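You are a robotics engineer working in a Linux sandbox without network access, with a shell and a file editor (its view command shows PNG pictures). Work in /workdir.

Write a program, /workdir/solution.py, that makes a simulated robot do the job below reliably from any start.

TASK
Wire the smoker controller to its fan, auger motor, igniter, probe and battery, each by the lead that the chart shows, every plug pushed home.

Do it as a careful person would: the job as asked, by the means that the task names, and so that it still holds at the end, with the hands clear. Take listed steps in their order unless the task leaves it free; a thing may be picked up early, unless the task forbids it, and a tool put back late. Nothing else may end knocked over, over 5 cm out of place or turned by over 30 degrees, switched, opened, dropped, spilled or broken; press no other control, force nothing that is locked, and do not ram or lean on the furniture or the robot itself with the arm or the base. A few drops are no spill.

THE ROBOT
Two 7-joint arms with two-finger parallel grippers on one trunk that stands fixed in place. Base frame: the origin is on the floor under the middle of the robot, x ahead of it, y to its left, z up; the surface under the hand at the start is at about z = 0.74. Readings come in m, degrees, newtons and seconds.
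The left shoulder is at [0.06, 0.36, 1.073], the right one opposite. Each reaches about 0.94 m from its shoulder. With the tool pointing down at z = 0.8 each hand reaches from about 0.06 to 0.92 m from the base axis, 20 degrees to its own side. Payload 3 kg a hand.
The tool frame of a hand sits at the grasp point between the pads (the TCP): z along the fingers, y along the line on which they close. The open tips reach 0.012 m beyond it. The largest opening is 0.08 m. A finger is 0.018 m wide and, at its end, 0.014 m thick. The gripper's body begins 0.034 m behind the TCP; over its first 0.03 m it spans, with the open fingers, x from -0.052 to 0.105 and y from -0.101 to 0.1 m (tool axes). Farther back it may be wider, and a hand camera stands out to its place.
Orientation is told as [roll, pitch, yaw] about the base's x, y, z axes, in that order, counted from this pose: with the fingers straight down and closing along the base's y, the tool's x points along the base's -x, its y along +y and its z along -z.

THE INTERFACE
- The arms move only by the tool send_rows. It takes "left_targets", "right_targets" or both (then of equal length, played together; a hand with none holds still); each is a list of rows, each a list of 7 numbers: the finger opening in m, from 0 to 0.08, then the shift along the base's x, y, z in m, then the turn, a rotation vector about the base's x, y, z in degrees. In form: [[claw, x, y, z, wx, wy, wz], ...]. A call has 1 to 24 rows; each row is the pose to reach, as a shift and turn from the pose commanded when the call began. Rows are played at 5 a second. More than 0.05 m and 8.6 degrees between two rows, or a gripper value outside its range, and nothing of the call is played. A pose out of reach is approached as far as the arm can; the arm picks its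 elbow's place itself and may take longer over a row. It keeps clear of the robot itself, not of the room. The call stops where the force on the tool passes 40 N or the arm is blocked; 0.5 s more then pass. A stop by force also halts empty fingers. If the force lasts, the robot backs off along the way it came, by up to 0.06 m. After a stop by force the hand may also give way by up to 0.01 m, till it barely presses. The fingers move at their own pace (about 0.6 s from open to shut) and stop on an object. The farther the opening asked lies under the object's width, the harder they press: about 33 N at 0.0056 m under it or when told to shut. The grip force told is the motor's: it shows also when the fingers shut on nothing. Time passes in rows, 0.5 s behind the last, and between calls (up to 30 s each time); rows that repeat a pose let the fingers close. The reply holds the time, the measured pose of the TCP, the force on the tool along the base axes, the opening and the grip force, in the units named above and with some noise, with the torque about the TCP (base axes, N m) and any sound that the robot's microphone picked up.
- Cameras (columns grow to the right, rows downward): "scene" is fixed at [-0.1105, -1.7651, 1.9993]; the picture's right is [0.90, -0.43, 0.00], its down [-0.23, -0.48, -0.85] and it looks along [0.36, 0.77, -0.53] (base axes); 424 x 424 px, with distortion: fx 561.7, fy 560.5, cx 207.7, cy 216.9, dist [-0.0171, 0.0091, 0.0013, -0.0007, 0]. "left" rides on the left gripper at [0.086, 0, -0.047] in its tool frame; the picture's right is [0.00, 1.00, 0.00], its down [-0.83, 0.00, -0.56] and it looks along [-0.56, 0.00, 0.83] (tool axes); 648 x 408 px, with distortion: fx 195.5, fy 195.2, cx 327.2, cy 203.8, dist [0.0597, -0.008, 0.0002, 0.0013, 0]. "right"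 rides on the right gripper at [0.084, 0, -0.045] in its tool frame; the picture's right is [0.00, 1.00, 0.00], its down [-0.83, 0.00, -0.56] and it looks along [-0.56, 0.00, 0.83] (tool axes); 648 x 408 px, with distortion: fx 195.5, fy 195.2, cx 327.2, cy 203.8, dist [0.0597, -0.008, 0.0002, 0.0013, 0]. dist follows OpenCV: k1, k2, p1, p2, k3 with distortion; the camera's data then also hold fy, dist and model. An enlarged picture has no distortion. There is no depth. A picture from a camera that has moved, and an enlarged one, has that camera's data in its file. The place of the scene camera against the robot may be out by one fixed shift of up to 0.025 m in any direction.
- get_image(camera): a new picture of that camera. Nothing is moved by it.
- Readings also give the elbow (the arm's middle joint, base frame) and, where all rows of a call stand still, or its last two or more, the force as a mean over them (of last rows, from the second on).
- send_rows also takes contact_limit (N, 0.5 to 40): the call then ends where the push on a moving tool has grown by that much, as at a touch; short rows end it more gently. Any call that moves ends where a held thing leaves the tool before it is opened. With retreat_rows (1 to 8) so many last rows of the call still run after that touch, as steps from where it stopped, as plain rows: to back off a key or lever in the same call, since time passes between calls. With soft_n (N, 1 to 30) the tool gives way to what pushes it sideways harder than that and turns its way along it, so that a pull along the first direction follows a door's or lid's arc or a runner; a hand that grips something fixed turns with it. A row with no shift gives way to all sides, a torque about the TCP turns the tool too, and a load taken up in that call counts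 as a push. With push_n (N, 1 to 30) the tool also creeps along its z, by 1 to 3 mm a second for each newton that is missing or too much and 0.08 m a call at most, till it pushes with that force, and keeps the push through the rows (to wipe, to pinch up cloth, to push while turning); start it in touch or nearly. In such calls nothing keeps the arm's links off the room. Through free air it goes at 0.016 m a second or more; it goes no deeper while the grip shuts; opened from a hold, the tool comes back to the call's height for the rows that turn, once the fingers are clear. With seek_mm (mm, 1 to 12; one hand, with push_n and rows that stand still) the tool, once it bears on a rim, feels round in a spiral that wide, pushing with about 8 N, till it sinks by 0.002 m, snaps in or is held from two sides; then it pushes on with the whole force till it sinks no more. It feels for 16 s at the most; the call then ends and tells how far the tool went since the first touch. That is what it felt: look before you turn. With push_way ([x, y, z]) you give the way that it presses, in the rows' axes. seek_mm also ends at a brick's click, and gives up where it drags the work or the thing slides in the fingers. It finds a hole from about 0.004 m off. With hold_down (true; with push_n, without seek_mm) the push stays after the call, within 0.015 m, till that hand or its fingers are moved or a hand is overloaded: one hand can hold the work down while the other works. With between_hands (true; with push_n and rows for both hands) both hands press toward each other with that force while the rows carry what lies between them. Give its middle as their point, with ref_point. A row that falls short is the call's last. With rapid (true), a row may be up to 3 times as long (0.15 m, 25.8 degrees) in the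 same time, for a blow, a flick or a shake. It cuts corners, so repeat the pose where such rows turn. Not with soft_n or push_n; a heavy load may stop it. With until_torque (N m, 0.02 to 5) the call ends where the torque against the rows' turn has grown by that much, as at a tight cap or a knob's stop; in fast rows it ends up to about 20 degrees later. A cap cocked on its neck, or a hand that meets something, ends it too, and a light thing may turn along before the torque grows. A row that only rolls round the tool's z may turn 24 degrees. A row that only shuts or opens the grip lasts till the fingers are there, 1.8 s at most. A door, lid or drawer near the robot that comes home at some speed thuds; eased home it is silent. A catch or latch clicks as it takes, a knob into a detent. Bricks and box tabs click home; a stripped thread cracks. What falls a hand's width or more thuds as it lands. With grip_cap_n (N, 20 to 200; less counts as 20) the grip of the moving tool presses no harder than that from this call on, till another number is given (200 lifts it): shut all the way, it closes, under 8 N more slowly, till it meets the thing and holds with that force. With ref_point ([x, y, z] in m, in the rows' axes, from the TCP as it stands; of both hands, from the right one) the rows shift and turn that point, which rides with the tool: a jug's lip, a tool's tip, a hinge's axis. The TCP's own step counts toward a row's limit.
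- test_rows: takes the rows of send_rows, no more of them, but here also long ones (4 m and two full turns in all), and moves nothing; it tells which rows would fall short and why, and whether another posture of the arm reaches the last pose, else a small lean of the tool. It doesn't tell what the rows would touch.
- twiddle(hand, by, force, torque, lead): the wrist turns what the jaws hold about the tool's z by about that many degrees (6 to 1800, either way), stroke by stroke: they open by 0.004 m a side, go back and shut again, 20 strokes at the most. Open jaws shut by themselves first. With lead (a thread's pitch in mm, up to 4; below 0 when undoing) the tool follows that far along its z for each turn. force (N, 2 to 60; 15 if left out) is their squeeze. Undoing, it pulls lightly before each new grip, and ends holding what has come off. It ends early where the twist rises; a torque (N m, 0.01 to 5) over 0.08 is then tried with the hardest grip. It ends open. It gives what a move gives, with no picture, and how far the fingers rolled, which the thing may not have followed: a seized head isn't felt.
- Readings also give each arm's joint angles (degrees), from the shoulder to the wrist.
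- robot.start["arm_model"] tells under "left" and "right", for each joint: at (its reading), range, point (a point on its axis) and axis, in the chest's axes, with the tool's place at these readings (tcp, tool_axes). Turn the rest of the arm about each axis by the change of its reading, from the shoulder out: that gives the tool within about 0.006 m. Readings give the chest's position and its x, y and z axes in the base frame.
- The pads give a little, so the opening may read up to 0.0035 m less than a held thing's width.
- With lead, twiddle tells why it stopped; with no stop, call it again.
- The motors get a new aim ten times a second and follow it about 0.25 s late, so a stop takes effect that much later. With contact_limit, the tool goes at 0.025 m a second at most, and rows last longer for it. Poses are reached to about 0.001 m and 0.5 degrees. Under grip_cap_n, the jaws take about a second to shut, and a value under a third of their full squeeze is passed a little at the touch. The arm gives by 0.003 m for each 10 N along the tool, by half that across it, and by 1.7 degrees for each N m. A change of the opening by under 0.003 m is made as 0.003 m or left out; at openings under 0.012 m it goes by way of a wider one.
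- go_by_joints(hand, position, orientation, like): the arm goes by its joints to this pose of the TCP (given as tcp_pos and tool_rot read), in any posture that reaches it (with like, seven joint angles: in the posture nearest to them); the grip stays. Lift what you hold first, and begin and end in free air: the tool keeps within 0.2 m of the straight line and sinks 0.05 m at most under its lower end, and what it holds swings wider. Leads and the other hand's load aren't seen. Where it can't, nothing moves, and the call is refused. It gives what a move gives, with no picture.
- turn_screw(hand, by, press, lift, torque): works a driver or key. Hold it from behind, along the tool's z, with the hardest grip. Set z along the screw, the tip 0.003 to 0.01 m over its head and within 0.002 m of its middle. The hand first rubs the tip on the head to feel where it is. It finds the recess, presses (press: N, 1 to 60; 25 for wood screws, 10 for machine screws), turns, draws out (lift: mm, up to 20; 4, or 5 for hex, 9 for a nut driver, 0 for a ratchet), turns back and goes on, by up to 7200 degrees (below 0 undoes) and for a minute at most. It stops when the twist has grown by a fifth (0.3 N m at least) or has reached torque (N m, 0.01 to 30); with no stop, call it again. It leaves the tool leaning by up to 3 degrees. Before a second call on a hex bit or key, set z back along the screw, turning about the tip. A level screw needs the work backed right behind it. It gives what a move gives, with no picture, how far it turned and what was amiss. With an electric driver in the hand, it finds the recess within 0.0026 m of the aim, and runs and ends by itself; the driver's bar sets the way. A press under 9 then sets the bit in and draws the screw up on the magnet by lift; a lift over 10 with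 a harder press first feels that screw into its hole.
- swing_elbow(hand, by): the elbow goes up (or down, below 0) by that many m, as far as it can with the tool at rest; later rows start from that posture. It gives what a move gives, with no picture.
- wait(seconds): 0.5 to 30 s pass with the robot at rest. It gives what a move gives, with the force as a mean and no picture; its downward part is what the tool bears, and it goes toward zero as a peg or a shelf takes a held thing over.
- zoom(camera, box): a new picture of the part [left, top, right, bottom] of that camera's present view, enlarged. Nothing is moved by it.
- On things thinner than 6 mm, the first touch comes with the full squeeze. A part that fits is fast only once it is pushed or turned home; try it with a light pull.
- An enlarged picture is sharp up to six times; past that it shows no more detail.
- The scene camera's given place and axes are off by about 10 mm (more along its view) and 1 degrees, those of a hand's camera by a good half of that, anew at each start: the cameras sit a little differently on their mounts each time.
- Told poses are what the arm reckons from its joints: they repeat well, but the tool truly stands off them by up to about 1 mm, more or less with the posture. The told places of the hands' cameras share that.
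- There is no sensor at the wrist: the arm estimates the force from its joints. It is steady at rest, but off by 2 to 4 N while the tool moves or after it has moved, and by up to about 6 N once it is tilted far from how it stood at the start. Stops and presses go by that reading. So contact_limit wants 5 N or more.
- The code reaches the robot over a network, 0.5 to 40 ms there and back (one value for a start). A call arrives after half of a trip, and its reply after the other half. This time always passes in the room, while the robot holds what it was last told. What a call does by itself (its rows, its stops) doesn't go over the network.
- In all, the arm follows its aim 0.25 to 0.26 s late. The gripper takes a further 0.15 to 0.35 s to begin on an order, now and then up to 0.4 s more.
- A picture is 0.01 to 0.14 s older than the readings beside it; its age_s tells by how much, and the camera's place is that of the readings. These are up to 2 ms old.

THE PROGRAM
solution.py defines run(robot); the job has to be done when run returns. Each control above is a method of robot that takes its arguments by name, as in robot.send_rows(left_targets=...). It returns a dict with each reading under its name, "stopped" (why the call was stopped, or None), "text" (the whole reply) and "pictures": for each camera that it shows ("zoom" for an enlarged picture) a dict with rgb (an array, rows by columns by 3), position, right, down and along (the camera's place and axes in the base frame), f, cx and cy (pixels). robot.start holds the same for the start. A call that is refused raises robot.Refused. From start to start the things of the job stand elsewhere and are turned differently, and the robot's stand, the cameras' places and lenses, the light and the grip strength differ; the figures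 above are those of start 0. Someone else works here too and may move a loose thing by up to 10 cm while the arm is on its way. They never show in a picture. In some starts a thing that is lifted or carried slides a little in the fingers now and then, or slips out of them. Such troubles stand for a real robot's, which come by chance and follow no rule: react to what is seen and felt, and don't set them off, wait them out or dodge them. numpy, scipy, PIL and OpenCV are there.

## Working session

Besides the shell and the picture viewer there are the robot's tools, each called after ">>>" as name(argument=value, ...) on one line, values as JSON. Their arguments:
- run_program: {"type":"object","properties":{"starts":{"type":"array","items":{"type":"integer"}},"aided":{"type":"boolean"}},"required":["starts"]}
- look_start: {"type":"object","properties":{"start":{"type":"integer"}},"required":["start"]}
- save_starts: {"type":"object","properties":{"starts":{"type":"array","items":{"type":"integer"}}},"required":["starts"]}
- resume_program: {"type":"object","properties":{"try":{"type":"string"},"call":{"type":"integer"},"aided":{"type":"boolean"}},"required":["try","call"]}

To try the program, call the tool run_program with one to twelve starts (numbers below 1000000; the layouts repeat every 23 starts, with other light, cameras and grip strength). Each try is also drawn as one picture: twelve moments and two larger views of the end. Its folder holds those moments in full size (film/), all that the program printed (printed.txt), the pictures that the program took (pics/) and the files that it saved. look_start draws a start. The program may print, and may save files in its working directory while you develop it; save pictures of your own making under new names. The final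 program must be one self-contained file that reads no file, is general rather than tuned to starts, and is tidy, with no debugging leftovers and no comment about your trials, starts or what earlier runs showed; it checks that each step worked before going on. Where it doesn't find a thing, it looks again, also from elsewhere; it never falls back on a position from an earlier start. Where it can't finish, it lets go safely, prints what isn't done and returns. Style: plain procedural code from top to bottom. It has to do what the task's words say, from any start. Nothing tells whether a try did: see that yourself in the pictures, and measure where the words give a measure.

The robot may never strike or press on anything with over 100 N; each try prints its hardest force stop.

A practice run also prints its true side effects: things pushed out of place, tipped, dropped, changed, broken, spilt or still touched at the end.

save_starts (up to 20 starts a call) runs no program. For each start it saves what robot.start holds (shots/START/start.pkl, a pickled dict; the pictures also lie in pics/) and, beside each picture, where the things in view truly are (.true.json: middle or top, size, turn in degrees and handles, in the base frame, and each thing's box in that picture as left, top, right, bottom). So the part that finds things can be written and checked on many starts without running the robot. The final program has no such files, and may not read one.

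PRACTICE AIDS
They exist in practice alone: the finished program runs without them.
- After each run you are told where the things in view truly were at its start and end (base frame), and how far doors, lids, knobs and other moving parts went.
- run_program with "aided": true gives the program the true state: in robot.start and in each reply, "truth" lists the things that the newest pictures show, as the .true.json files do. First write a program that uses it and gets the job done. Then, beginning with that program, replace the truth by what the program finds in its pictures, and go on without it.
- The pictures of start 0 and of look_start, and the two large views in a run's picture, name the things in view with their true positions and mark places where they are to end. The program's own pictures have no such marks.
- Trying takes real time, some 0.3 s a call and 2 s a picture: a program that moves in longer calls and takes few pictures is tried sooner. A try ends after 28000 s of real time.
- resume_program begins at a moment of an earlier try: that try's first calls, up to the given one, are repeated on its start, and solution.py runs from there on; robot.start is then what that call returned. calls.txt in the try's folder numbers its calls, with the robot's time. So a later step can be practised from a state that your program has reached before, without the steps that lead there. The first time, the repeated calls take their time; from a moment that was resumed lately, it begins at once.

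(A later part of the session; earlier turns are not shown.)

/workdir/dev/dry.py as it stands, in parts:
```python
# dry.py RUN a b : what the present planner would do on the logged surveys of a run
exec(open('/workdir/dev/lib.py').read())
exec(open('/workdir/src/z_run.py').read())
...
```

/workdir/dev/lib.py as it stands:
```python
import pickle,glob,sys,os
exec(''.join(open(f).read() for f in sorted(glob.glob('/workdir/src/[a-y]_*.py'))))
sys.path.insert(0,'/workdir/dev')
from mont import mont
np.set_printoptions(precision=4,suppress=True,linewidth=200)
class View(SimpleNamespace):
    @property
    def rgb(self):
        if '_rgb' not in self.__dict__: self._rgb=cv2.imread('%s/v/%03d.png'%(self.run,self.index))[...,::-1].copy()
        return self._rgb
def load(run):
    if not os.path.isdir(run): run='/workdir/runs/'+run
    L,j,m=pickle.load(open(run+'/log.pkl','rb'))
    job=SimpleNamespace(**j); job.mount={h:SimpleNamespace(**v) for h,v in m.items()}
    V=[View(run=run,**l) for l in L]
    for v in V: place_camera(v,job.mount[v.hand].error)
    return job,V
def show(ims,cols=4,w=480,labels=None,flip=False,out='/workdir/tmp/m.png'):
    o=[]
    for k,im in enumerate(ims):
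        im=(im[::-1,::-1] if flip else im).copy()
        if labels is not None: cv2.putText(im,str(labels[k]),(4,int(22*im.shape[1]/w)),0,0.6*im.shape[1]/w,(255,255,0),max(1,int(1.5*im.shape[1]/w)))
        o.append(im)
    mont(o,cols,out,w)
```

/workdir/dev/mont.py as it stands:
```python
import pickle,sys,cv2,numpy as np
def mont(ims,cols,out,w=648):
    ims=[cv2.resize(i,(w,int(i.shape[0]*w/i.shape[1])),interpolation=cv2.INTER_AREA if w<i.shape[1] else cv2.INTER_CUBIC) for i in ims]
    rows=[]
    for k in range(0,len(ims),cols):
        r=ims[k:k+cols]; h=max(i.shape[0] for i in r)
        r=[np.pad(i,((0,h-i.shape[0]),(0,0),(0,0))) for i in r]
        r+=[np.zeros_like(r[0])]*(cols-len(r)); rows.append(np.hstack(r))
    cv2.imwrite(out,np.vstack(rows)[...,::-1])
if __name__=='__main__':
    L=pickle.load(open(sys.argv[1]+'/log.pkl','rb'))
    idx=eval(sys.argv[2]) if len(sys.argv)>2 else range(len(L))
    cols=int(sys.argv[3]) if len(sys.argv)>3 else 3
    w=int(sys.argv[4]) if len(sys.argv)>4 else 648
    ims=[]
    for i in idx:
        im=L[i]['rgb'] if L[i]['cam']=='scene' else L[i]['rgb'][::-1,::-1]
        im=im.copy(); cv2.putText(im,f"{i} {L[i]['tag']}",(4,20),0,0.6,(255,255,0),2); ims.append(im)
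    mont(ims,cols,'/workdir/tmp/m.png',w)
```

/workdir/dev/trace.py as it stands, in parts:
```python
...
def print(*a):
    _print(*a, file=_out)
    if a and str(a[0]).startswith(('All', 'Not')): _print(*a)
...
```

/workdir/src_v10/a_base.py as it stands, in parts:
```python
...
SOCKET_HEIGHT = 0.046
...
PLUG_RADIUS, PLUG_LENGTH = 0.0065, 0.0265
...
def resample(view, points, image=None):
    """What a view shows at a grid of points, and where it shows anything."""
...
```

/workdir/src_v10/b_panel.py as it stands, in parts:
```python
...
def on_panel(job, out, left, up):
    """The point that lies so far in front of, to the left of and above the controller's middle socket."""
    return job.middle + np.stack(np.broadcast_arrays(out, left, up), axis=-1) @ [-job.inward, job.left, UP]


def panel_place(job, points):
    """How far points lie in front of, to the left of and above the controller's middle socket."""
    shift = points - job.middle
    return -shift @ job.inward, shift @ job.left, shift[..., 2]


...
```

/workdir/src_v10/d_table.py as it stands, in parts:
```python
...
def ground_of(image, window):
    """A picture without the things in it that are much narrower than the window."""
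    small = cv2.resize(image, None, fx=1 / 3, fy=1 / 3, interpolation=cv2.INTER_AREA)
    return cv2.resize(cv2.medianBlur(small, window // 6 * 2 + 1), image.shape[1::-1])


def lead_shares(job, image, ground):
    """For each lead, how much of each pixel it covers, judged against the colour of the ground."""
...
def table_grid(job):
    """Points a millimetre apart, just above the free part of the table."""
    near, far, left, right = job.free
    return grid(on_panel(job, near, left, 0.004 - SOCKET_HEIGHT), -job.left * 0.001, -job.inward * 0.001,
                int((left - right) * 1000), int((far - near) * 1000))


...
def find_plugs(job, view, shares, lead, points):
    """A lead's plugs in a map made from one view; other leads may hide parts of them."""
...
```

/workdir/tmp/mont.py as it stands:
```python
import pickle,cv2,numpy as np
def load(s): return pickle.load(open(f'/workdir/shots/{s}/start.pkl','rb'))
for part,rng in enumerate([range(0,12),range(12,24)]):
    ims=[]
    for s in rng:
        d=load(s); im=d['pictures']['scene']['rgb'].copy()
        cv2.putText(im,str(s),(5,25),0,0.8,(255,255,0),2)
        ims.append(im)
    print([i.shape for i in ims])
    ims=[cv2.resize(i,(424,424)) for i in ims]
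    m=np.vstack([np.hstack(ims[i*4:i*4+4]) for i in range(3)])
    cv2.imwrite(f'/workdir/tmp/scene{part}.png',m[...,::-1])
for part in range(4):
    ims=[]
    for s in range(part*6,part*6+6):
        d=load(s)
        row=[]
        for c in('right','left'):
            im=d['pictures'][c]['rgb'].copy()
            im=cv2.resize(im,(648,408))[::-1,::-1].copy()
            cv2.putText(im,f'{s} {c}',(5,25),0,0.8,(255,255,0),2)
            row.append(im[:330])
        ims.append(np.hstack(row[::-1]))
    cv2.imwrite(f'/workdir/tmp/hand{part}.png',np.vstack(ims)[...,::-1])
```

>>> run_program(starts=[235,230,240,213,215,216,218,219,220,222,224,225])

```text
start 235: the program ran to its end; ended at 654 s after 424 calls; force stops 0; side effects: none; picture: runs/046_start235/film.png
truly, at the start (base frame, m): orange lead middle [0.534, -0.095, 0.741]; orange plug middle [0.582, -0.205, 0.746], turned -146.0 degrees; orange plug middle [0.618, -0.18, 0.746], turned -146.0 degrees; red lead middle [0.645, 0.271, 0.742]; red plug middle [0.62, 0.388, 0.746], turned 169.0 degrees; red plug middle [0.664, 0.389, 0.746], turned 29.0 degrees; purple lead middle [0.727, -0.231, 0.742]; purple plug middle [0.672, -0.337, 0.746], turned 59.0 degrees; purple plug middle [0.714, -0.35, 0.746], turned 156.0 degrees; green lead middle [0.735, 0.245, 0.742]; green plug middle [0.7, 0.359, 0.746], turned 67.0 degrees; green plug middle [0.744, 0.364, 0.746], turned 64.0 degrees; white lead middle [0.717, 0.026, 0.742]; white plug middle [0.708, 0.145, 0.746], turned 55.0 degrees; white plug middle [0.751, 0.14, 0.747], turned 52.0 degrees
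truly, at the end (base frame, m): orange lead middle [0.683, 0.265, 0.763]; orange plug middle [0.777, 0.134, 0.786], turned -95.0 degrees; orange plug middle [0.777, 0.395, 0.786], turned 94.0 degrees; red lead middle [0.669, 0.178, 0.762]; red plug middle [0.777, 0.265, 0.786], turned 86.0 degrees; red plug middle [0.777, 0.092, 0.786], turned -87.0 degrees; purple lead middle [0.666, -0.065, 0.762]; purple plug middle [0.777, -0.14, 0.786], turned -98.0 degrees; purple plug middle [0.777, 0.008, 0.786], turned 113.0 degrees; green lead middle [0.702, -0.091, 0.771]; green plug middle [0.777, 0.05, 0.786], turned 89.0 degrees; green plug middle [0.777, -0.225, 0.786], turned 89.0 degrees; white lead middle [0.689, -0.176, 0.771]; white plug middle [0.777, -0.034, 0.786], turned -88.0 degrees; white plug middle [0.777, -0.322, 0.786], turned 80.0 degrees; wiring chart middle [1.082, -0.041, 0.873], turned -84.0 degrees
All five leads are plugged in at both ends.

start 230: the program ran to its end; ended at 746 s after 469 calls; force stops 0; side effects: none; picture: runs/046_start230/film.png
truly, at the start (base frame, m): orange lead middle [0.634, -0.281, 0.745]; orange plug middle [0.575, -0.388, 0.746], turned 162.0 degrees; orange plug middle [0.616, -0.395, 0.746], turned 156.0 degrees; red lead middle [0.538, 0.132, 0.743]; red plug middle [0.575, 0.245, 0.746], turned -29.0 degrees; red plug middle [0.615, 0.226, 0.747], turned -45.0 degrees; purple lead middle [0.686, -0.377, 0.744]; purple plug middle [0.69, -0.493, 0.746], turned 11.0 degrees; purple plug middle [0.733, -0.491, 0.746], turned 14.0 degrees; green lead middle [0.632, 0.239, 0.742]; green plug middle [0.667, 0.354, 0.746], turned 14.0 degrees; green plug middle [0.706, 0.334, 0.746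], turned 57.0 degrees; white lead middle [0.747, -0.172, 0.742]; white plug middle [0.714, -0.057, 0.746], turned 59.0 degrees; white plug middle [0.757, -0.053, 0.746], turned 26.0 degrees
truly, at the end (base frame, m): orange lead middle [0.683, 0.165, 0.762]; orange plug middle [0.777, 0.034, 0.786], turned -94.0 degrees; orange plug middle [0.777, 0.295, 0.786], turned -95.0 degrees; red lead middle [0.669, 0.077, 0.762]; red plug middle [0.777, 0.165, 0.786], turned 87.0 degrees; red plug middle [0.777, -0.008, 0.786], turned -85.0 degrees; purple lead middle [0.666, -0.166, 0.761]; purple plug middle [0.777, -0.24, 0.786], turned -94.0 degrees; purple plug middle [0.777, -0.092, 0.786], turned -102.0 degrees; green lead middle [0.685, -0.187, 0.766]; green plug middle [0.776, -0.05, 0.785], turned -79.0 degrees; green plug middle [0.776, -0.325, 0.785], turned 72.0 degrees; white lead middle [0.702, -0.28, 0.769]; white plug middle [0.777, -0.134, 0.786], turned 89.0 degrees; white plug middle [0.777, -0.422, 0.786], turned -78.0 degrees; wiring chart middle [1.07, -0.134, 0.873], turned -86.0 degrees
All five leads are plugged in at both ends.

start 240: the program ran to its end; ended at 714 s after 458 calls; force stops 0; side effects: none; picture: runs/046_start240/film.png
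truly, at the start (base frame, m): orange lead middle [0.536, -0.008, 0.741]; orange plug middle [0.57, -0.123, 0.746], turned -153.0 degrees; orange plug middle [0.609, -0.103, 0.746], turned -153.0 degrees; red lead middle [0.583, 0.343, 0.742]; red plug middle [0.619, 0.458, 0.746], turned 139.0 degrees; red plug middle [0.658, 0.437, 0.746], turned 0.0 degrees; purple lead middle [0.632, -0.175, 0.742]; purple plug middle [0.571, -0.281, 0.746], turned 25.0 degrees; purple plug middle [0.613, -0.291, 0.746], turned 161.0 degrees; green lead middle [0.745, 0.381, 0.742]; green plug middle [0.717, 0.497, 0.746], turned 57.0 degrees; green plug middle [0.761, 0.5, 0.746], turned 23.0 degrees; white lead middle [0.65, -0.013, 0.742]; white plug middle [0.671, 0.105, 0.746], turned 30.0 degrees; white plug middle [0.712, 0.089, 0.746], turned 52.0 degrees
truly, at the end (base frame, m): orange lead middle [0.682, 0.315, 0.764]; orange plug middle [0.777, 0.184, 0.786], turned -95.0 degrees; orange plug middle [0.777, 0.445, 0.786], turned 125.0 degrees; red lead middle [0.668, 0.228, 0.764]; red plug middle [0.777, 0.315, 0.786], turned -88.0 degrees; red plug middle [0.777, 0.142, 0.786], turned 83.0 degrees; purple lead middle [0.667, -0.009, 0.761]; purple plug middle [0.777, -0.09, 0.786], turned -96.0 degrees; purple plug middle [0.777, 0.058, 0.786], turned -153.0 degrees; green lead middle [0.685, -0.036, 0.769]; green plug middle [0.777, 0.1, 0.786], turned -82.0 degrees; green plug middle [0.777, -0.175, 0.786], turned -83.0 degrees; white lead middle [0.689, -0.128, 0.769]; white plug middle [0.777, 0.016, 0.786], turned -43.0 degrees; white plug middle [0.777, -0.272, 0.786], turned -85.0 degrees; wiring chart middle [1.04, 0.053, 0.873], turned -93.0 degrees
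All five leads are plugged in at both ends.

start 213: the program ran to its end; ended at 761 s after 478 calls; force stops 0; side effects: none; picture: runs/046_start213/film.png
truly, at the start (base frame, m): orange lead middle [0.579, -0.037, 0.742]; orange plug middle [0.578, -0.157, 0.746], turned 87.0 degrees; orange plug middle [0.621, -0.149, 0.746], turned -177.0 degrees; red lead middle [0.555, 0.254, 0.742]; red plug middle [0.578, 0.372, 0.746], turned -9.0 degrees; red plug middle [0.619, 0.356, 0.746], turned -5.0 degrees; purple lead middle [0.699, -0.179, 0.742]; purple plug middle [0.695, -0.299, 0.746], turned 85.0 degrees; purple plug middle [0.738, -0.292, 0.746], turned -179.0 degrees; green lead middle [0.679, 0.403, 0.742]; green plug middle [0.622, 0.509, 0.746], turned 71.0 degrees; green plug middle [0.664, 0.522, 0.746], turned 38.0 degrees; white lead middle [0.676, 0.111, 0.742]; white plug middle [0.652, 0.228, 0.746], turned 54.0 degrees; white plug middle [0.696, 0.229, 0.746], turned 21.0 degrees
truly, at the end (base frame, m): orange lead middle [0.682, 0.365, 0.764]; orange plug middle [0.777, 0.234, 0.786], turned -105.0 degrees; orange plug middle [0.777, 0.495, 0.786], turned 102.0 degrees; red lead middle [0.668, 0.275, 0.762]; red plug middle [0.776, 0.365, 0.785], turned -72.0 degrees; red plug middle [0.776, 0.192, 0.785], turned -64.0 degrees; purple lead middle [0.667, 0.034, 0.759]; purple plug middle [0.777, -0.04, 0.786], turned 168.0 degrees; purple plug middle [0.777, 0.108, 0.786], turned -140.0 degrees; green lead middle [0.686, 0.013, 0.766]; green plug middle [0.777, 0.15, 0.786], turned -88.0 degrees; green plug middle [0.777, -0.125, 0.786], turned -63.0 degrees; white lead middle [0.689, -0.075, 0.767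]; white plug middle [0.777, 0.066, 0.786], turned 88.0 degrees; white plug middle [0.777, -0.222, 0.785], turned -34.0 degrees; wiring chart middle [1.07, 0.063, 0.873], turned -96.0 degrees
All five leads are plugged in at both ends.

start 215: the program ran to its end; ended at 776 s after 476 calls; force stops 0; side effects: none; picture: runs/046_start215/film.png
truly, at the start (base frame, m): orange lead middle [0.643, -0.114, 0.742]; orange plug middle [0.577, -0.214, 0.746], turned 45.0 degrees; orange plug middle [0.618, -0.231, 0.746], turned 149.0 degrees; red lead middle [0.66, 0.111, 0.742]; red plug middle [0.632, 0.224, 0.746], turned -179.0 degrees; red plug middle [0.675, 0.231, 0.746], turned 25.0 degrees; purple lead middle [0.657, -0.259, 0.742]; purple plug middle [0.625, -0.374, 0.746], turned 62.0 degrees; purple plug middle [0.669, -0.378, 0.746], turned 166.0 degrees; green lead middle [0.729, 0.285, 0.742]; green plug middle [0.677, 0.393, 0.746], turned 68.0 degrees; green plug middle [0.719, 0.404, 0.746], turned 35.0 degrees; white lead middle [0.737, -0.086, 0.742]; white plug middle [0.692, 0.025, 0.746], turned 78.0 degrees; white plug middle [0.736, 0.033, 0.746], turned 76.0 degrees
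truly, at the end (base frame, m): orange lead middle [0.686, 0.217, 0.766]; orange plug middle [0.777, 0.084, 0.786], turned 90.0 degrees; orange plug middle [0.777, 0.345, 0.786], turned 91.0 degrees; red lead middle [0.67, 0.135, 0.77]; red plug middle [0.777, 0.215, 0.786], turned 89.0 degrees; red plug middle [0.777, 0.042, 0.786], turned -88.0 degrees; purple lead middle [0.665, -0.114, 0.761]; purple plug middle [0.776, -0.19, 0.785], turned -107.0 degrees; purple plug middle [0.775, -0.042, 0.785], turned 176.0 degrees; green lead middle [0.69, -0.138, 0.769]; green plug middle [0.777, 0.0, 0.786], turned 92.0 degrees; green plug middle [0.776, -0.275, 0.785], turned -67.0 degrees; white lead middle [0.69, -0.228, 0.767]; white plug middle [0.777, -0.084, 0.786], turned -84.0 degrees; white plug middle [0.777, -0.372, 0.786], turned -85.0 degrees; wiring chart middle [1.082, 0.049, 0.873], turned -90.0 degrees
All five leads are plugged in at both ends.

start 216: the program ran to its end; ended at 698 s after 441 calls; force stops 0; side effects: none; picture: runs/046_start216/film.png
truly, at the start (base frame, m): orange lead middle [0.714, -0.053, 0.743]; orange plug middle [0.626, -0.133, 0.747], turned -100.0 degrees; orange plug middle [0.66, -0.16, 0.746], turned 133.0 degrees; red lead middle [0.657, 0.225, 0.743]; red plug middle [0.6, 0.328, 0.747], turned -13.0 degrees; red plug middle [0.642, 0.342, 0.746], turned 39.0 degrees; purple lead middle [0.62, -0.141, 0.742]; purple plug middle [0.586, -0.256, 0.746], turned 56.0 degrees; purple plug middle [0.63, -0.261, 0.746], turned 161.0 degrees; green lead middle [0.6, 0.362, 0.742]; green plug middle [0.608, 0.482, 0.746], turned 38.0 degrees; green plug middle [0.65, 0.471, 0.746], turned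 51.0 degrees; white lead middle [0.753, 0.034, 0.747]; white plug middle [0.697, 0.133, 0.747], turned 123.0 degrees; white plug middle [0.735, 0.155, 0.746], turned 30.0 degrees
truly, at the end (base frame, m): orange lead middle [0.683, 0.313, 0.764]; orange plug middle [0.777, 0.184, 0.786], turned 123.0 degrees; orange plug middle [0.777, 0.445, 0.786], turned 92.0 degrees; red lead middle [0.669, 0.23, 0.762]; red plug middle [0.776, 0.315, 0.786], turned 95.0 degrees; red plug middle [0.777, 0.142, 0.786], turned 67.0 degrees; purple lead middle [0.666, -0.016, 0.762]; purple plug middle [0.777, -0.09, 0.786], turned -93.0 degrees; purple plug middle [0.777, 0.058, 0.786], turned -104.0 degrees; green lead middle [0.685, -0.036, 0.768]; green plug middle [0.777, 0.1, 0.786], turned -42.0 degrees; green plug middle [0.777, -0.175, 0.786], turned -89.0 degrees; white lead middle [0.689, -0.125, 0.771]; white plug middle [0.777, 0.016, 0.786], turned 94.0 degrees; white plug middle [0.777, -0.272, 0.786], turned 83.0 degrees; wiring chart middle [1.082, 0.167, 0.873], turned -93.0 degrees
All five leads are plugged in at both ends.

start 218: the program ran to its end; ended at 679 s after 429 calls; force stops 0; side effects: none; picture: runs/046_start218/film.png
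truly, at the start (base frame, m): orange lead middle [0.622, -0.075, 0.742]; orange plug middle [0.586, -0.189, 0.746], turned 69.0 degrees; orange plug middle [0.63, -0.194, 0.746], turned 166.0 degrees; red lead middle [0.691, 0.173, 0.742]; red plug middle [0.63, 0.276, 0.746], turned -169.0 degrees; red plug middle [0.673, 0.292, 0.746], turned 34.0 degrees; purple lead middle [0.709, -0.297, 0.742]; purple plug middle [0.71, -0.416, 0.746], turned 87.0 degrees; purple plug middle [0.753, -0.408, 0.746], turned -176.0 degrees; green lead middle [0.624, 0.252, 0.744]; green plug middle [0.607, 0.379, 0.746], turned 3.0 degrees; green plug middle [0.657, 0.357, 0.746], turned 2.0 degrees; white lead middle [0.749, -0.1, 0.742]; white plug middle [0.703, 0.006, 0.746], turned 40.0 degrees; white plug middle [0.744, 0.022, 0.746], turned 34.0 degrees
truly, at the end (base frame, m): orange lead middle [0.683, 0.214, 0.763]; orange plug middle [0.777, 0.084, 0.786], turned -96.0 degrees; orange plug middle [0.777, 0.345, 0.786], turned 95.0 degrees; red lead middle [0.668, 0.129, 0.763]; red plug middle [0.777, 0.215, 0.786], turned 88.0 degrees; red plug middle [0.777, 0.042, 0.786], turned 87.0 degrees; purple lead middle [0.666, -0.115, 0.761]; purple plug middle [0.777, -0.19, 0.786], turned -93.0 degrees; purple plug middle [0.777, -0.042, 0.786], turned 96.0 degrees; green lead middle [0.686, -0.138, 0.768]; green plug middle [0.777, 0.0, 0.786], turned -88.0 degrees; green plug middle [0.777, -0.275, 0.786], turned -84.0 degrees; white lead middle [0.69, -0.226, 0.77]; white plug middle [0.777, -0.084, 0.786], turned 88.0 degrees; white plug middle [0.777, -0.372, 0.786], turned -88.0 degrees; wiring chart middle [1.064, 0.136, 0.873], turned -82.0 degrees
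All five leads are plugged in at both ends.

start 219: the program ran to its end; ended at 699 s after 438 calls; force stops 0; side effects: none; picture: runs/046_start219/film.png
truly, at the start (base frame, m): orange lead middle [0.613, -0.026, 0.742]; orange plug middle [0.6, -0.145, 0.746], turned 90.0 degrees; orange plug middle [0.644, -0.142, 0.746], turned 178.0 degrees; red lead middle [0.603, 0.144, 0.742]; red plug middle [0.628, 0.261, 0.746], turned 145.0 degrees; red plug middle [0.669, 0.244, 0.746], turned 4.0 degrees; purple lead middle [0.739, -0.209, 0.742]; purple plug middle [0.672, -0.303, 0.746], turned 3.0 degrees; purple plug middle [0.709, -0.328, 0.746], turned 141.0 degrees; green lead middle [0.681, 0.322, 0.742]; green plug middle [0.605, 0.414, 0.746], turned 79.0 degrees; green plug middle [0.643, 0.436, 0.746], turned 63.0 degrees; white lead middle [0.754, -0.051, 0.743]; white plug middle [0.706, 0.046, 0.746], turned -151.0 degrees; white plug middle [0.743, 0.071, 0.746], turned -150.0 degrees
truly, at the end (base frame, m): orange lead middle [0.683, 0.265, 0.763]; orange plug middle [0.777, 0.134, 0.786], turned -96.0 degrees; orange plug middle [0.777, 0.395, 0.786], turned -122.0 degrees; red lead middle [0.669, 0.176, 0.761]; red plug middle [0.777, 0.265, 0.786], turned 83.0 degrees; red plug middle [0.777, 0.092, 0.786], turned -75.0 degrees; purple lead middle [0.667, -0.074, 0.761]; purple plug middle [0.777, -0.14, 0.786], turned -103.0 degrees; purple plug middle [0.777, 0.008, 0.786], turned -94.0 degrees; green lead middle [0.685, -0.086, 0.768]; green plug middle [0.777, 0.05, 0.786], turned 92.0 degrees; green plug middle [0.777, -0.225, 0.786], turned 86.0 degrees; white lead middle [0.69, -0.175, 0.768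]; white plug middle [0.777, -0.034, 0.786], turned 101.0 degrees; white plug middle [0.777, -0.322, 0.786], turned -77.0 degrees; wiring chart middle [1.053, 0.102, 0.873], turned -84.0 degrees
All five leads are plugged in at both ends.

start 220: the program ran to its end; ended at 1162 s after 737 calls; force stops 0; side effects: none; picture: runs/046_start220/film.png
truly, at the start (base frame, m): orange lead middle [0.616, -0.054, 0.742]; orange plug middle [0.554, -0.131, 0.746], turned 64.0 degrees; orange plug middle [0.597, -0.14, 0.746], turned 163.0 degrees; red lead middle [0.617, 0.136, 0.742]; red plug middle [0.628, 0.256, 0.746], turned 137.0 degrees; red plug middle [0.67, 0.244, 0.746], turned 52.0 degrees; purple lead middle [0.641, -0.181, 0.743]; purple plug middle [0.651, -0.303, 0.746], turned -174.0 degrees; purple plug middle [0.692, -0.287, 0.746], turned -164.0 degrees; green lead middle [0.743, 0.258, 0.742]; green plug middle [0.701, 0.37, 0.746], turned 64.0 degrees; green plug middle [0.744, 0.378, 0.746], turned 30.0 degrees; white lead middle [0.66, -0.095, 0.744]; white plug middle [0.628, 0.021, 0.747], turned -71.0 degrees; white plug middle [0.668, 0.003, 0.747], turned 173.0 degrees
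truly, at the end (base frame, m): orange lead middle [0.692, 0.271, 0.757]; orange plug middle [0.777, 0.134, 0.786], turned -105.0 degrees; orange plug middle [0.777, 0.395, 0.786], turned -98.0 degrees; red lead middle [0.675, 0.209, 0.764]; red plug middle [0.777, 0.265, 0.786], turned -84.0 degrees; red plug middle [0.776, 0.093, 0.786], turned 83.0 degrees; purple lead middle [0.667, -0.058, 0.762]; purple plug middle [0.776, -0.139, 0.786], turned -104.0 degrees; purple plug middle [0.777, 0.008, 0.786], turned -98.0 degrees; green lead middle [0.685, -0.088, 0.772]; green plug middle [0.777, -0.225, 0.786], turned 95.0 degrees; green plug middle [0.776, 0.05, 0.787], turned -49.0 degrees; white lead middle [0.693, -0.183, 0.77]; white plug middle [0.777, -0.034, 0.786], turned -85.0 degrees; white plug middle [0.777, -0.322, 0.786], turned 86.0 degrees; wiring chart middle [1.072, -0.029, 0.873], turned -96.0 degrees
All five leads are plugged in at both ends.

start 222: the program ran to its end; ended at 695 s after 429 calls; force stops 0; side effects: none; picture: runs/046_start222/film.png
truly, at the start (base frame, m): orange lead middle [0.678, -0.188, 0.742]; orange plug middle [0.678, -0.309, 0.746], turned 21.0 degrees; orange plug middle [0.72, -0.299, 0.746], turned 169.0 degrees; red lead middle [0.575, 0.148, 0.744]; red plug middle [0.557, 0.27, 0.746], turned 11.0 degrees; red plug middle [0.591, 0.262, 0.747], turned -9.0 degrees; purple lead middle [0.626, -0.33, 0.742]; purple plug middle [0.662, -0.444, 0.746], turned 96.0 degrees; purple plug middle [0.701, -0.423, 0.746], turned -161.0 degrees; green lead middle [0.622, 0.231, 0.742]; green plug middle [0.663, 0.344, 0.746], turned -18.0 degrees; green plug middle [0.7, 0.319, 0.746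], turned 138.0 degrees; white lead middle [0.696, -0.039, 0.742]; white plug middle [0.652, 0.073, 0.746], turned 30.0 degrees; white plug middle [0.696, 0.08, 0.746], turned 44.0 degrees
truly, at the end (base frame, m): orange lead middle [0.683, 0.215, 0.764]; orange plug middle [0.777, 0.084, 0.786], turned -92.0 degrees; orange plug middle [0.777, 0.345, 0.786], turned 134.0 degrees; red lead middle [0.669, 0.124, 0.762]; red plug middle [0.777, 0.215, 0.786], turned -86.0 degrees; red plug middle [0.777, 0.042, 0.786], turned -87.0 degrees; purple lead middle [0.667, -0.117, 0.759]; purple plug middle [0.777, -0.19, 0.786], turned 99.0 degrees; purple plug middle [0.777, -0.042, 0.786], turned -117.0 degrees; green lead middle [0.687, -0.139, 0.765]; green plug middle [0.777, 0.0, 0.786], turned -78.0 degrees; green plug middle [0.776, -0.276, 0.785], turned 75.0 degrees; white lead middle [0.698, -0.228, 0.77]; white plug middle [0.777, -0.084, 0.786], turned 89.0 degrees; white plug middle [0.777, -0.372, 0.786], turned 89.0 degrees; wiring chart middle [1.062, -0.107, 0.873], turned -89.0 degrees
All five leads are plugged in at both ends.

start 224: the program ran to its end; ended at 795 s after 485 calls; force stops 0; side effects: none; picture: runs/046_start224/film.png
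truly, at the start (base frame, m): orange lead middle [0.637, -0.005, 0.743]; orange plug middle [0.585, -0.118, 0.746], turned 160.0 degrees; orange plug middle [0.688, -0.126, 0.747], turned -75.0 degrees; red lead middle [0.623, 0.371, 0.742]; red plug middle [0.612, 0.49, 0.746], turned 162.0 degrees; red plug middle [0.656, 0.486, 0.746], turned 22.0 degrees; purple lead middle [0.703, -0.092, 0.744]; purple plug middle [0.7, -0.215, 0.746], turned 47.0 degrees; purple plug middle [0.734, -0.189, 0.746], turned -147.0 degrees; green lead middle [0.751, 0.423, 0.742]; green plug middle [0.706, 0.528, 0.746], turned 47.0 degrees; green plug middle [0.747, 0.545, 0.746], turned 36.0 degrees; white lead middle [0.673, 0.005, 0.743]; white plug middle [0.649, 0.118, 0.747], turned -135.0 degrees; white plug middle [0.696, 0.126, 0.746], turned 7.0 degrees
truly, at the end (base frame, m): orange lead middle [0.683, 0.364, 0.764]; orange plug middle [0.777, 0.234, 0.786], turned -94.0 degrees; orange plug middle [0.777, 0.495, 0.786], turned 124.0 degrees; red lead middle [0.668, 0.278, 0.763]; red plug middle [0.776, 0.365, 0.785], turned -78.0 degrees; red plug middle [0.777, 0.192, 0.786], turned -76.0 degrees; purple lead middle [0.673, 0.057, 0.761]; purple plug middle [0.777, -0.04, 0.786], turned -129.0 degrees; purple plug middle [0.777, 0.108, 0.786], turned -96.0 degrees; green lead middle [0.686, 0.016, 0.767]; green plug middle [0.777, 0.15, 0.786], turned -87.0 degrees; green plug middle [0.777, -0.125, 0.786], turned 88.0 degrees; white lead middle [0.691, -0.078, 0.77]; white plug middle [0.776, 0.066, 0.786], turned 93.0 degrees; white plug middle [0.777, -0.222, 0.786], turned -89.0 degrees; wiring chart middle [1.065, 0.199, 0.873], turned -84.0 degrees
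All five leads are plugged in at both ends.

start 225: the program ran to its end; ended at 834 s after 505 calls; force stops 1, the hardest at 40 N; side effects: none; picture: runs/046_start225/film.png
truly, at the start (base frame, m): orange lead middle [0.604, -0.185, 0.742]; orange plug middle [0.581, -0.302, 0.746], turned 76.0 degrees; orange plug middle [0.625, -0.303, 0.746], turned 172.0 degrees; red lead middle [0.646, 0.292, 0.742]; red plug middle [0.623, 0.409, 0.746], turned 168.0 degrees; red plug middle [0.667, 0.41, 0.746], turned 28.0 degrees; purple lead middle [0.725, -0.139, 0.742]; purple plug middle [0.703, -0.257, 0.746], turned 89.0 degrees; purple plug middle [0.747, -0.257, 0.746], turned 174.0 degrees; green lead middle [0.747, 0.279, 0.742]; green plug middle [0.706, 0.391, 0.746], turned 64.0 degrees; green plug middle [0.749, 0.399, 0.746], turned 30.0 degrees; white lead middle [0.734, -0.006, 0.744]; white plug middle [0.677, 0.095, 0.746], turned 32.0 degrees; white plug middle [0.719, 0.11, 0.746], turned 146.0 degrees
truly, at the end (base frame, m): orange lead middle [0.683, 0.264, 0.764]; orange plug middle [0.777, 0.134, 0.786], turned -92.0 degrees; orange plug middle [0.777, 0.395, 0.786], turned 102.0 degrees; red lead middle [0.669, 0.179, 0.761]; red plug middle [0.777, 0.265, 0.786], turned 91.0 degrees; red plug middle [0.777, 0.092, 0.786], turned 84.0 degrees; purple lead middle [0.666, -0.066, 0.762]; purple plug middle [0.777, -0.14, 0.786], turned -102.0 degrees; purple plug middle [0.777, 0.008, 0.786], turned 144.0 degrees; green lead middle [0.685, -0.086, 0.768]; green plug middle [0.777, 0.05, 0.786], turned -84.0 degrees; green plug middle [0.777, -0.225, 0.786], turned -66.0 degrees; white lead middle [0.689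, -0.178, 0.768]; white plug middle [0.777, -0.034, 0.786], turned 42.0 degrees; white plug middle [0.777, -0.322, 0.786], turned -87.0 degrees; wiring chart middle [1.049, 0.102, 0.873], turned -87.0 degrees
All five leads are plugged in at both ends.
```

```bash
cd /workdir; for r in runs/046_*; do n=$(basename $r); echo "== $n"; python3 dev/brief.py $n | grep -E '!!|HOOKED|AGAIN|UNPL|None|DRAW|SPREAD' | cut -c1-230; done
```

```text
== 046_start213
9 #229 r: dinf SPREAD red #229
== 046_start215
== 046_start216
== 046_start218
== 046_start219
== 046_start220
12 #292 p: d0.07 | wire p R body c0.07 -> None
13 #301 p: d0.67 | wire p R body c0.67 -> None
14 #310 p: d1.27 | wire p R body c1.27 -> None
15 #319 p: d1.87 | wire p R body c1.87 -> None
19 #394 g: d2.23 SPREAD green #394
20 #406 g: d2.60 | adva g L s=0.20 c1.75 HOOKED l #421 v145
21 #436 g: dinf SPREAD green #436
23 #468 g: d4.86 SPREAD green #468
24 #480 g: d1.93 | wire g L body c1.93 -> None
25 #489 g: d2.53 | wire g L body c2.53 -> None
28 #544 g: d3.89 | draw g R s=0.04 c0.98 DRAW green True #544
30 #565 g: dinf UNPLUG 2 #565 w=0.0118 z=36.7 !!#570 ['heard: pop'] CHECK [0, 1, 3, 5, 6, 7] t912
== 046_start222
== 046_start224
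2 #81 o: | make o L s=0.22 c0.56 !!#85 stopped in row 7 (left hand): the force on the tool changed by as much as was asked; the c move failed touch_down {'left': array([ 1., -0., 8., -0., 0., 0.])} -> None
== 046_start225
16 #378 g: dinf | adva g L s=0.21 c2.12 !!#390 ['left hand out of reach, approached as far as the arm can: row 1 (row 1: the arm is stret move failed lay {'left': array([-1., 14., 0., -0., 0., 0.])}
19 #442 w: dinf | adva w R s=0.23 c0.41 !!#446 40N move failed touch_down {'right': array([ 0., 1., 1., 0., -0., 0.])}
== 046_start230
0 #41 o: | draw r L s=0.19 c0.54 DRAW red True #41
14 #326 g: d1.87 SPREAD green #326
17 #393 w: d0.48 | wire w R body c0.48 !!#397 stopped in row 7 (right hand): the force on the tool changed by as much as was asked; the  move failed touch_down {'right': array([ 1., -1., 9., 0., -0., 0.])} -> None
== 046_start235
0 #41 o: | draw o R s=0.17 c0.89 DRAW orange True #41
11 #262 p: d0.71 SPREAD purple #262
== 046_start240
0 #41 o: | draw o L s=0.18 c0.61 DRAW orange True #41
```

```bash
cd /workdir; python3 dev/brief.py 046_start215 | grep -E ' [pg]: .*body' | cut -c1-250; python3 dev/brief.py 046_start220 10 40| cut -c1-200; python3 dev/seq.py 046_start220 11 34 2.4 0.5 -0.58
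```

```text
12 #297 p: d0.07 | wire p R body c0.07 ->3 v103 p15(-1.9) p23(-1.2) p27(1.0) R23(1.6 -0.4 -2.8)! p24(1.7 -0.4 -2.9)
13 #321 p: d0.07 | wire p R body c0.07 ->7 v109 p15(-3.5) p23(-0.3)! p24(-0.3)
16 #383 g: d0.37 | wire g R body c0.37 ->2 v127 p15(-1.3) p23(3.4)! p25(3.5)
17 #405 g: d0.07 | wire g R body c0.07 ->8 v133 p15(-2.7) p23(-2.3) p27(1.4)! p27(1.6)

10 #251 p: d3.45 | adva p R s=0.23 c0.44
11 #271 p: d0.10 | wire p L body c0.10 ->3 v97 p15(2.3 1.2 -2.3)! p23(3.5 1.3 -2.3)
12 #292 p: d0.07 | wire p R body c0.07 -> None
13 #301 p: d0.67 | wire p R body c0.67 -> None
14 #310 p: d1.27 | wire p R body c1.27 -> None
15 #319 p: d1.87 | wire p R body c1.87 -> None
16 #328 p: d2.47 | wire p R body c2.47 ->7 v123 p15(-5.5) S23(-0.8 -0.1 1.9)! p23(-0.5)
17 #354 g: dinf | adva g L s=0.23 c1.85
18 #374 g: dinf | adva g L s=0.22 c1.53
19 #394 g: d2.23 SPREAD green #394
20 #406 g: d2.60 | adva g L s=0.20 c1.75 HOOKED l #421 v145
21 #436 g: dinf SPREAD green #436
22 #448 g: dinf | adva g L s=0.19 c2.20
23 #468 g: d4.86 SPREAD green #468
24 #480 g: d1.93 | wire g L body c1.93 -> None
25 #489 g: d2.53 | wire g L body c2.53 -> None
26 #498 g: d3.10 | adva g L s=0.21 c2.25
27 #518 g: d1.67 | wire g R body c1.67 ->2 v182 p15(-6.6) S23(1.2 -0.2 -4.4) 7s! p23(1.7 -0.1 -4.4)
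28 #544 g: d3.89 | draw g R s=0.04 c0.98 DRAW green True #544
29 #560 g: dinf
30 #565 g: dinf UNPLUG 2 #565 w=0.0118 z=36.7 !!#570 ['heard: pop'] CHECK [0, 1, 3, 5, 6, 7] t912
31 #585 g: dinf | adva g R s=0.14 c2.13
32 #606 g: d2.32 | adva g R s=0.21 c1.17
33 #626 g: d0.00 | wire g R body c0.00 ->8 v217 p15(1.2) p23(3.1)! p25(3.1)
34 #648 g: d0.00 | wire g R body c0.00 ->2 v223 p15(-2.3) p23(-0.1) p27(0.3) R23(0.5 -0.1 -2.5) R23(4.2 -0.2 3.6)! p23(4.2 -0.1 3.5)
35 #673 w: d1.23 | adva w R s=0.22 c0.44
36 #693 w: d0.00 | wire w R body c0.00 ->9 v235 p15(-1.2) p23(3.0)! p24(3.0)
37 #715 w: d0.00 | wire w R body c0.00 ->4 v241 p15(-1.7 -0.3 1.7) p23(3.3 -0.4 1.8)! p23(3.3 -0.4 1.8) CHECK [0, 1, 2, 3, 4, 5, 6, 7, 8, 9] t1162 All five leads are plugged in at both ends.
38 surveys
```

View /workdir/tmp/m.png

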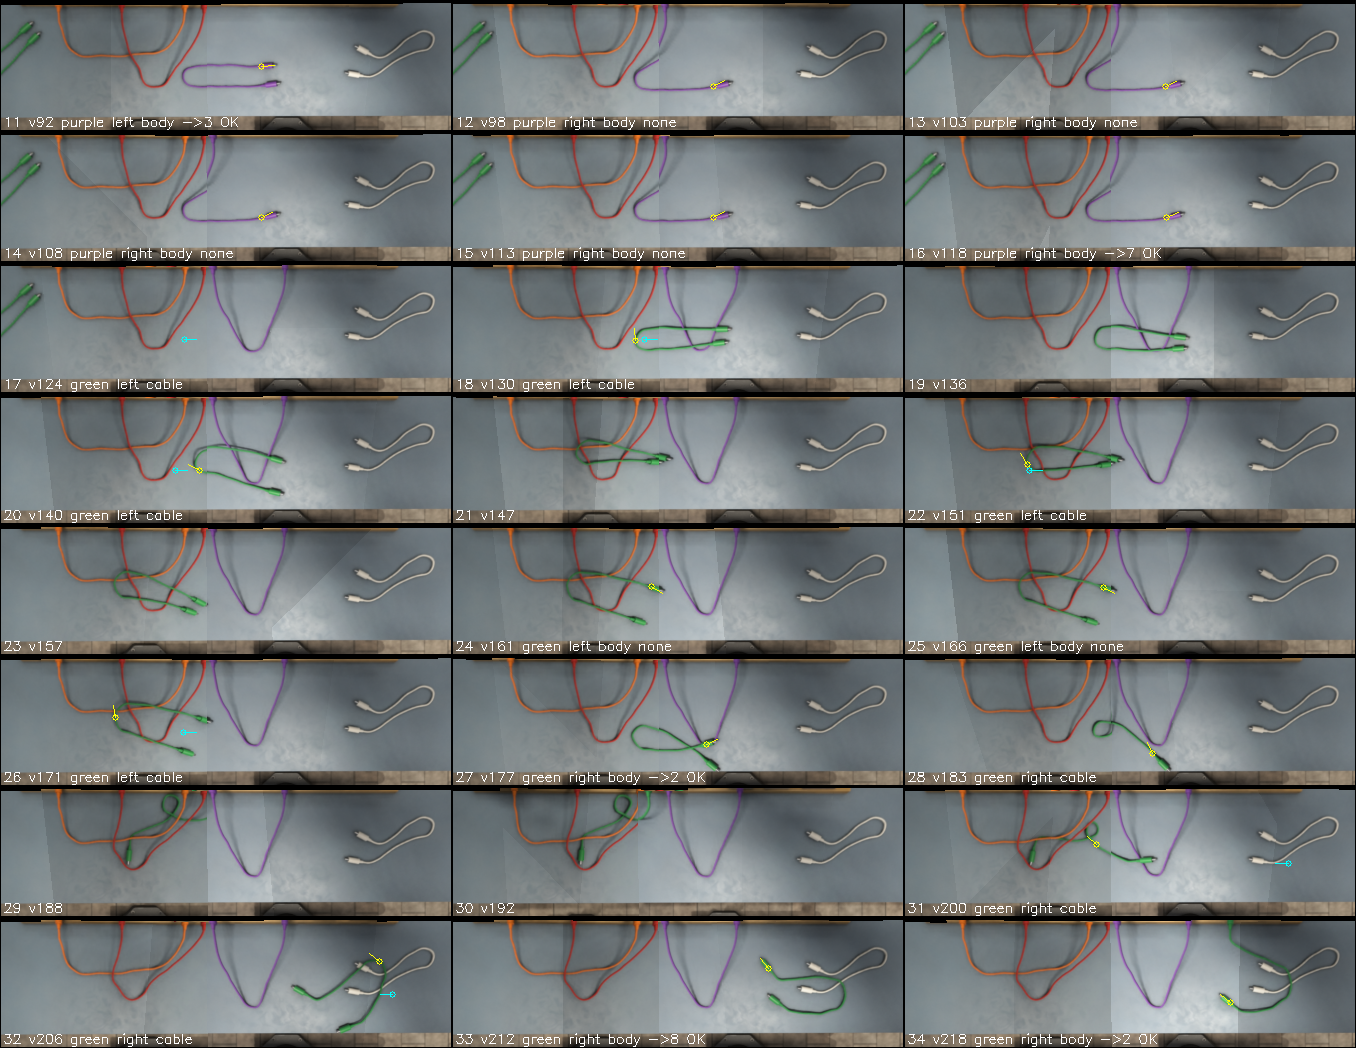

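```bash
cd /workdir; grep -A3 -E 'take wire purple' runs/046_start220/trace.txt | grep take | cut -c1-120; cat > tmp/cl.py <<'E'
# cl.py RUN lead "[(view,out,left),..]" : close-look plug scores
exec(open('/workdir/dev/lib.py').read())
job,V=load(sys.argv[1]); lead=int(sys.argv[2]); ims=[]
for v,o,l in eval(sys.argv[3]):
    view=V[v]; place=on_panel(job,o,l,PLUG_RADIUS-SOCKET_HEIGHT); points=table_grid(job)
    rows, columns = np.nonzero(np.abs(points - place)[..., :2].max(axis=2) < 0.06)
    part = np.s_[rows.min():rows.max() + 1, columns.min():columns.max() + 1]
    image, inside = resample(view, points[part]); shares = lead_shares(job, image, ground_of(image, 60)) * inside
    print(v,[(np.round(panel_place(job,p.middle)[:2],3).tolist(),round(p.heading),round(p.score,2)) for p in find_plugs(job,view,shares,lead,points[part])])
    ims+=[image,np.repeat((shares[lead]*255).astype(np.uint8)[...,None],3,2)]
print(np.round(job.colours))
show(ims,cols=min(len(ims),6),w=260)
E
python3 tmp/cl.py 046_start220 2 "[(102,0.19,-0.055),(107,0.19,-0.055),(122,0.19,-0.055)]"
cat > tmp/st.py <<'E'
import glob,re,sys,collections
for c in ('orange','red','purple','green','white'):
    row=[]
    for r in sorted(sum((glob.glob('/workdir/runs/%s_*'%p) for p in sys.argv[1:]),[])):
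        L=open(r+'/trace.txt').read().splitlines()
        n=sum(1 for l in L if l.startswith(' take advance '+c)); f=[l.split()[2] for k,l in enumerate(L) if 'plug_in socket' in l and any(x.startswith(' take wire '+c) for x in L[max(k-3,0):k])]
        row.append('%d%s'%(n,'' if not f else 'cD'[int(f[0])>4]))
    print(c,' '.join(row))
E
python3 tmp/st.py 033 040 046
```

```text
 take wire purple left body (0.146 -0.126 h-88) cost 0.10 #271 v96
 take wire purple right body (0.194 -0.125 h-66) cost 0.07 #292 v102
 take wire purple right body (0.195 -0.124 h-66) cost 0.67 #301 v107
 take wire purple right body (0.195 -0.125 h-66) cost 1.27 #310 v112
 take wire purple right body (0.194 -0.125 h-66) cost 1.87 #319 v117
 take wire purple right body (0.194 -0.128 h-67) cost 2.47 #328 v122
102 []
107 []
122 []
[[1. 1. 0.]
 [1. 0. 0.]
 [1. 0. 1.]
 [0. 1. 0.]
 [1. 1. 1.]]
orange 1D 0D 2D 2D 1D 1D 1D 1D 0D 0D 1D 1D 1D 1D 1D 1D 1D 1c 2D 2D 12 1D 1D 0D 1D 1D 1c 1D 1D 1D 1D 0D 1D 1D 1D 1D
red 4c 1c 2c 0c 1c 1c 2c 1c 4c 1c 1c 1c 2D 1c 1c 3D 1c 2c 0c 1c 0 1c 1c 2D 1c 1c 1D 1D 1c 1c 1c 0c 2D 1c 1c 1c
purple 1c 1c 0D 2c 1c 4D 1c 1c 1c 1c 1c 1c 0c 1c 1c 1c 1c 1c 1D 1c 0 1c 1c 1c 1c 1c 1c 1c 1c 1c 1c 1c 1c 1c 1c 1c
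green 1c 1c 1D 2D 1D 0D 1c 38 5D 1D 1D 1D 1D 0D 1D 4D 2c 1c 2D 1c 0 1D 0D 1c 0D 2c 1D 0D 1c 7c 1c 1D 1D 1c 1D 1D
white 0D 1D 1D 1D 0D 8D 1D 0 1D 1D 1D 1D 1D 2D 1c 1D 0D 0D 0D 0D 0 8D 0D 1D 1D 0D 1D 1D 0D 1D 1D 1D 1D 1D 0D 1D
```

View /workdir/tmp/m.png

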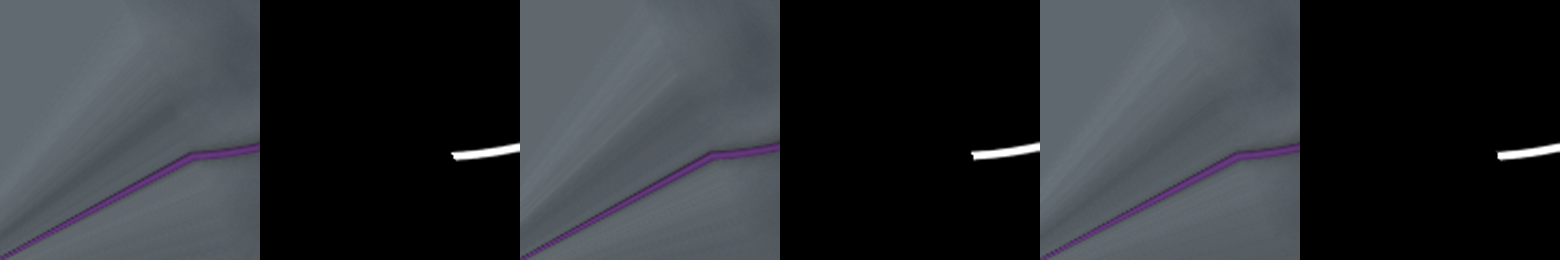

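```bash
cd /workdir; grep SURVEY runs/046_start220/trace.txt | sed -n '13,17p' | cut -c1-100;  python3 tmp/cl.py 046_start220 2 "[(102,0.19,-0.135),(107,0.19,-0.135),(122,0.19,-0.135)]"
```

```text
SURVEY #292 v98 t448 lead purple home [0, 1, 3, 5, 6] p(0.191 -0.136 h-78) g(0.055 +0.440 h-47) g(0.
SURVEY #301 v103 t457 lead purple home [0, 1, 3, 5, 6] p(0.192 -0.135 h-78) g(0.056 +0.440 h-47) g(0
SURVEY #310 v108 t466 lead purple home [0, 1, 3, 5, 6] p(0.192 -0.135 h-78) g(0.056 +0.441 h-47) g(0
SURVEY #319 v113 t474 lead purple home [0, 1, 3, 5, 6] p(0.191 -0.135 h-78) g(0.056 +0.441 h-47) g(0
SURVEY #328 v118 t483 lead purple home [0, 1, 3, 5, 6] p(0.191 -0.138 h-79) g(0.056 +0.441 h-47) g(0
102 [([0.19, -0.15], -77, np.float64(1.0))]
107 [([0.19, -0.15], -77, np.float64(1.0))]
122 [([0.19, -0.15], -77, np.float64(1.0))]
[[1. 1. 0.]
 [1. 0. 0.]
 [1. 0. 1.]
 [0. 1. 0.]
 [1. 1. 1.]]
```

View /workdir/tmp/m.png

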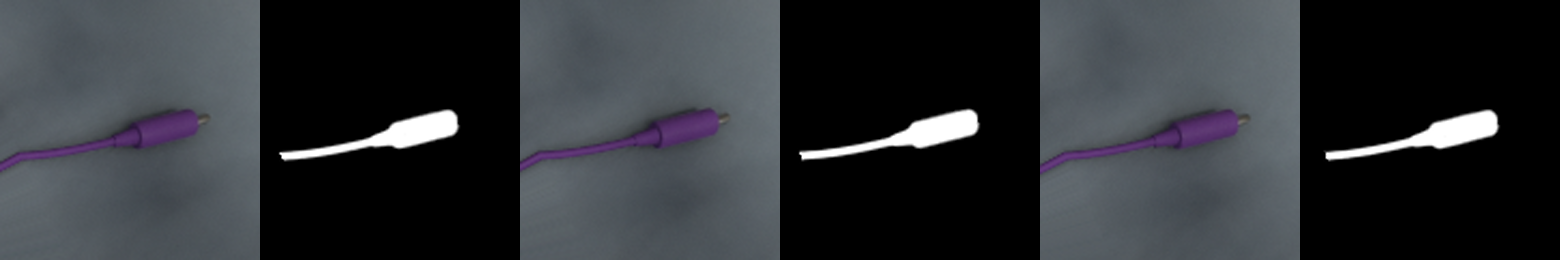

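```bash
cd /workdir; cat > tmp/sv.py <<'E'
exec(open('/workdir/dev/lib.py').read())
job,V=load(sys.argv[1]); lead=int(sys.argv[2]); v=int(sys.argv[3]); o,l=map(float,sys.argv[4:6])
points=table_grid(job); ims=[]
r,c=int((o-job.free[0])*1000),int((job.free[2]-l)*1000)
for view in V[v:v+4]:
    image, inside = resample(view, points)
    shares = lead_shares(job, image, ground_of(image, 60)) * inside
    print(view.hand,np.round(panel_place(job,view.origin),3),[(np.round(panel_place(job,p.middle)[:2],3).tolist(),round(p.heading),round(float(p.score),2)) for p in find_plugs(job,view,shares,lead,points) if p.score>0.5])
    s=np.s_[max(r-50,0):r+50,c-60:c+60]
    ims+=[(image*inside[...,None])[s],np.repeat((shares[lead]*255).astype(np.uint8)[...,None],3,2)[s]]
show(ims,cols=8,w=200)
E
python3 tmp/sv.py 046_start220 2 98 0.19 -0.14
```

```text
left [0.15  0.239 0.266] [([0.191, -0.136], -78, 0.95), ([0.017, -0.08], -14, 0.54)]
left [0.15  0.239 0.266] []
right [ 0.146 -0.242  0.252] [([0.19, -0.147], -77, 0.92)]
right [ 0.146 -0.242  0.252] []
```

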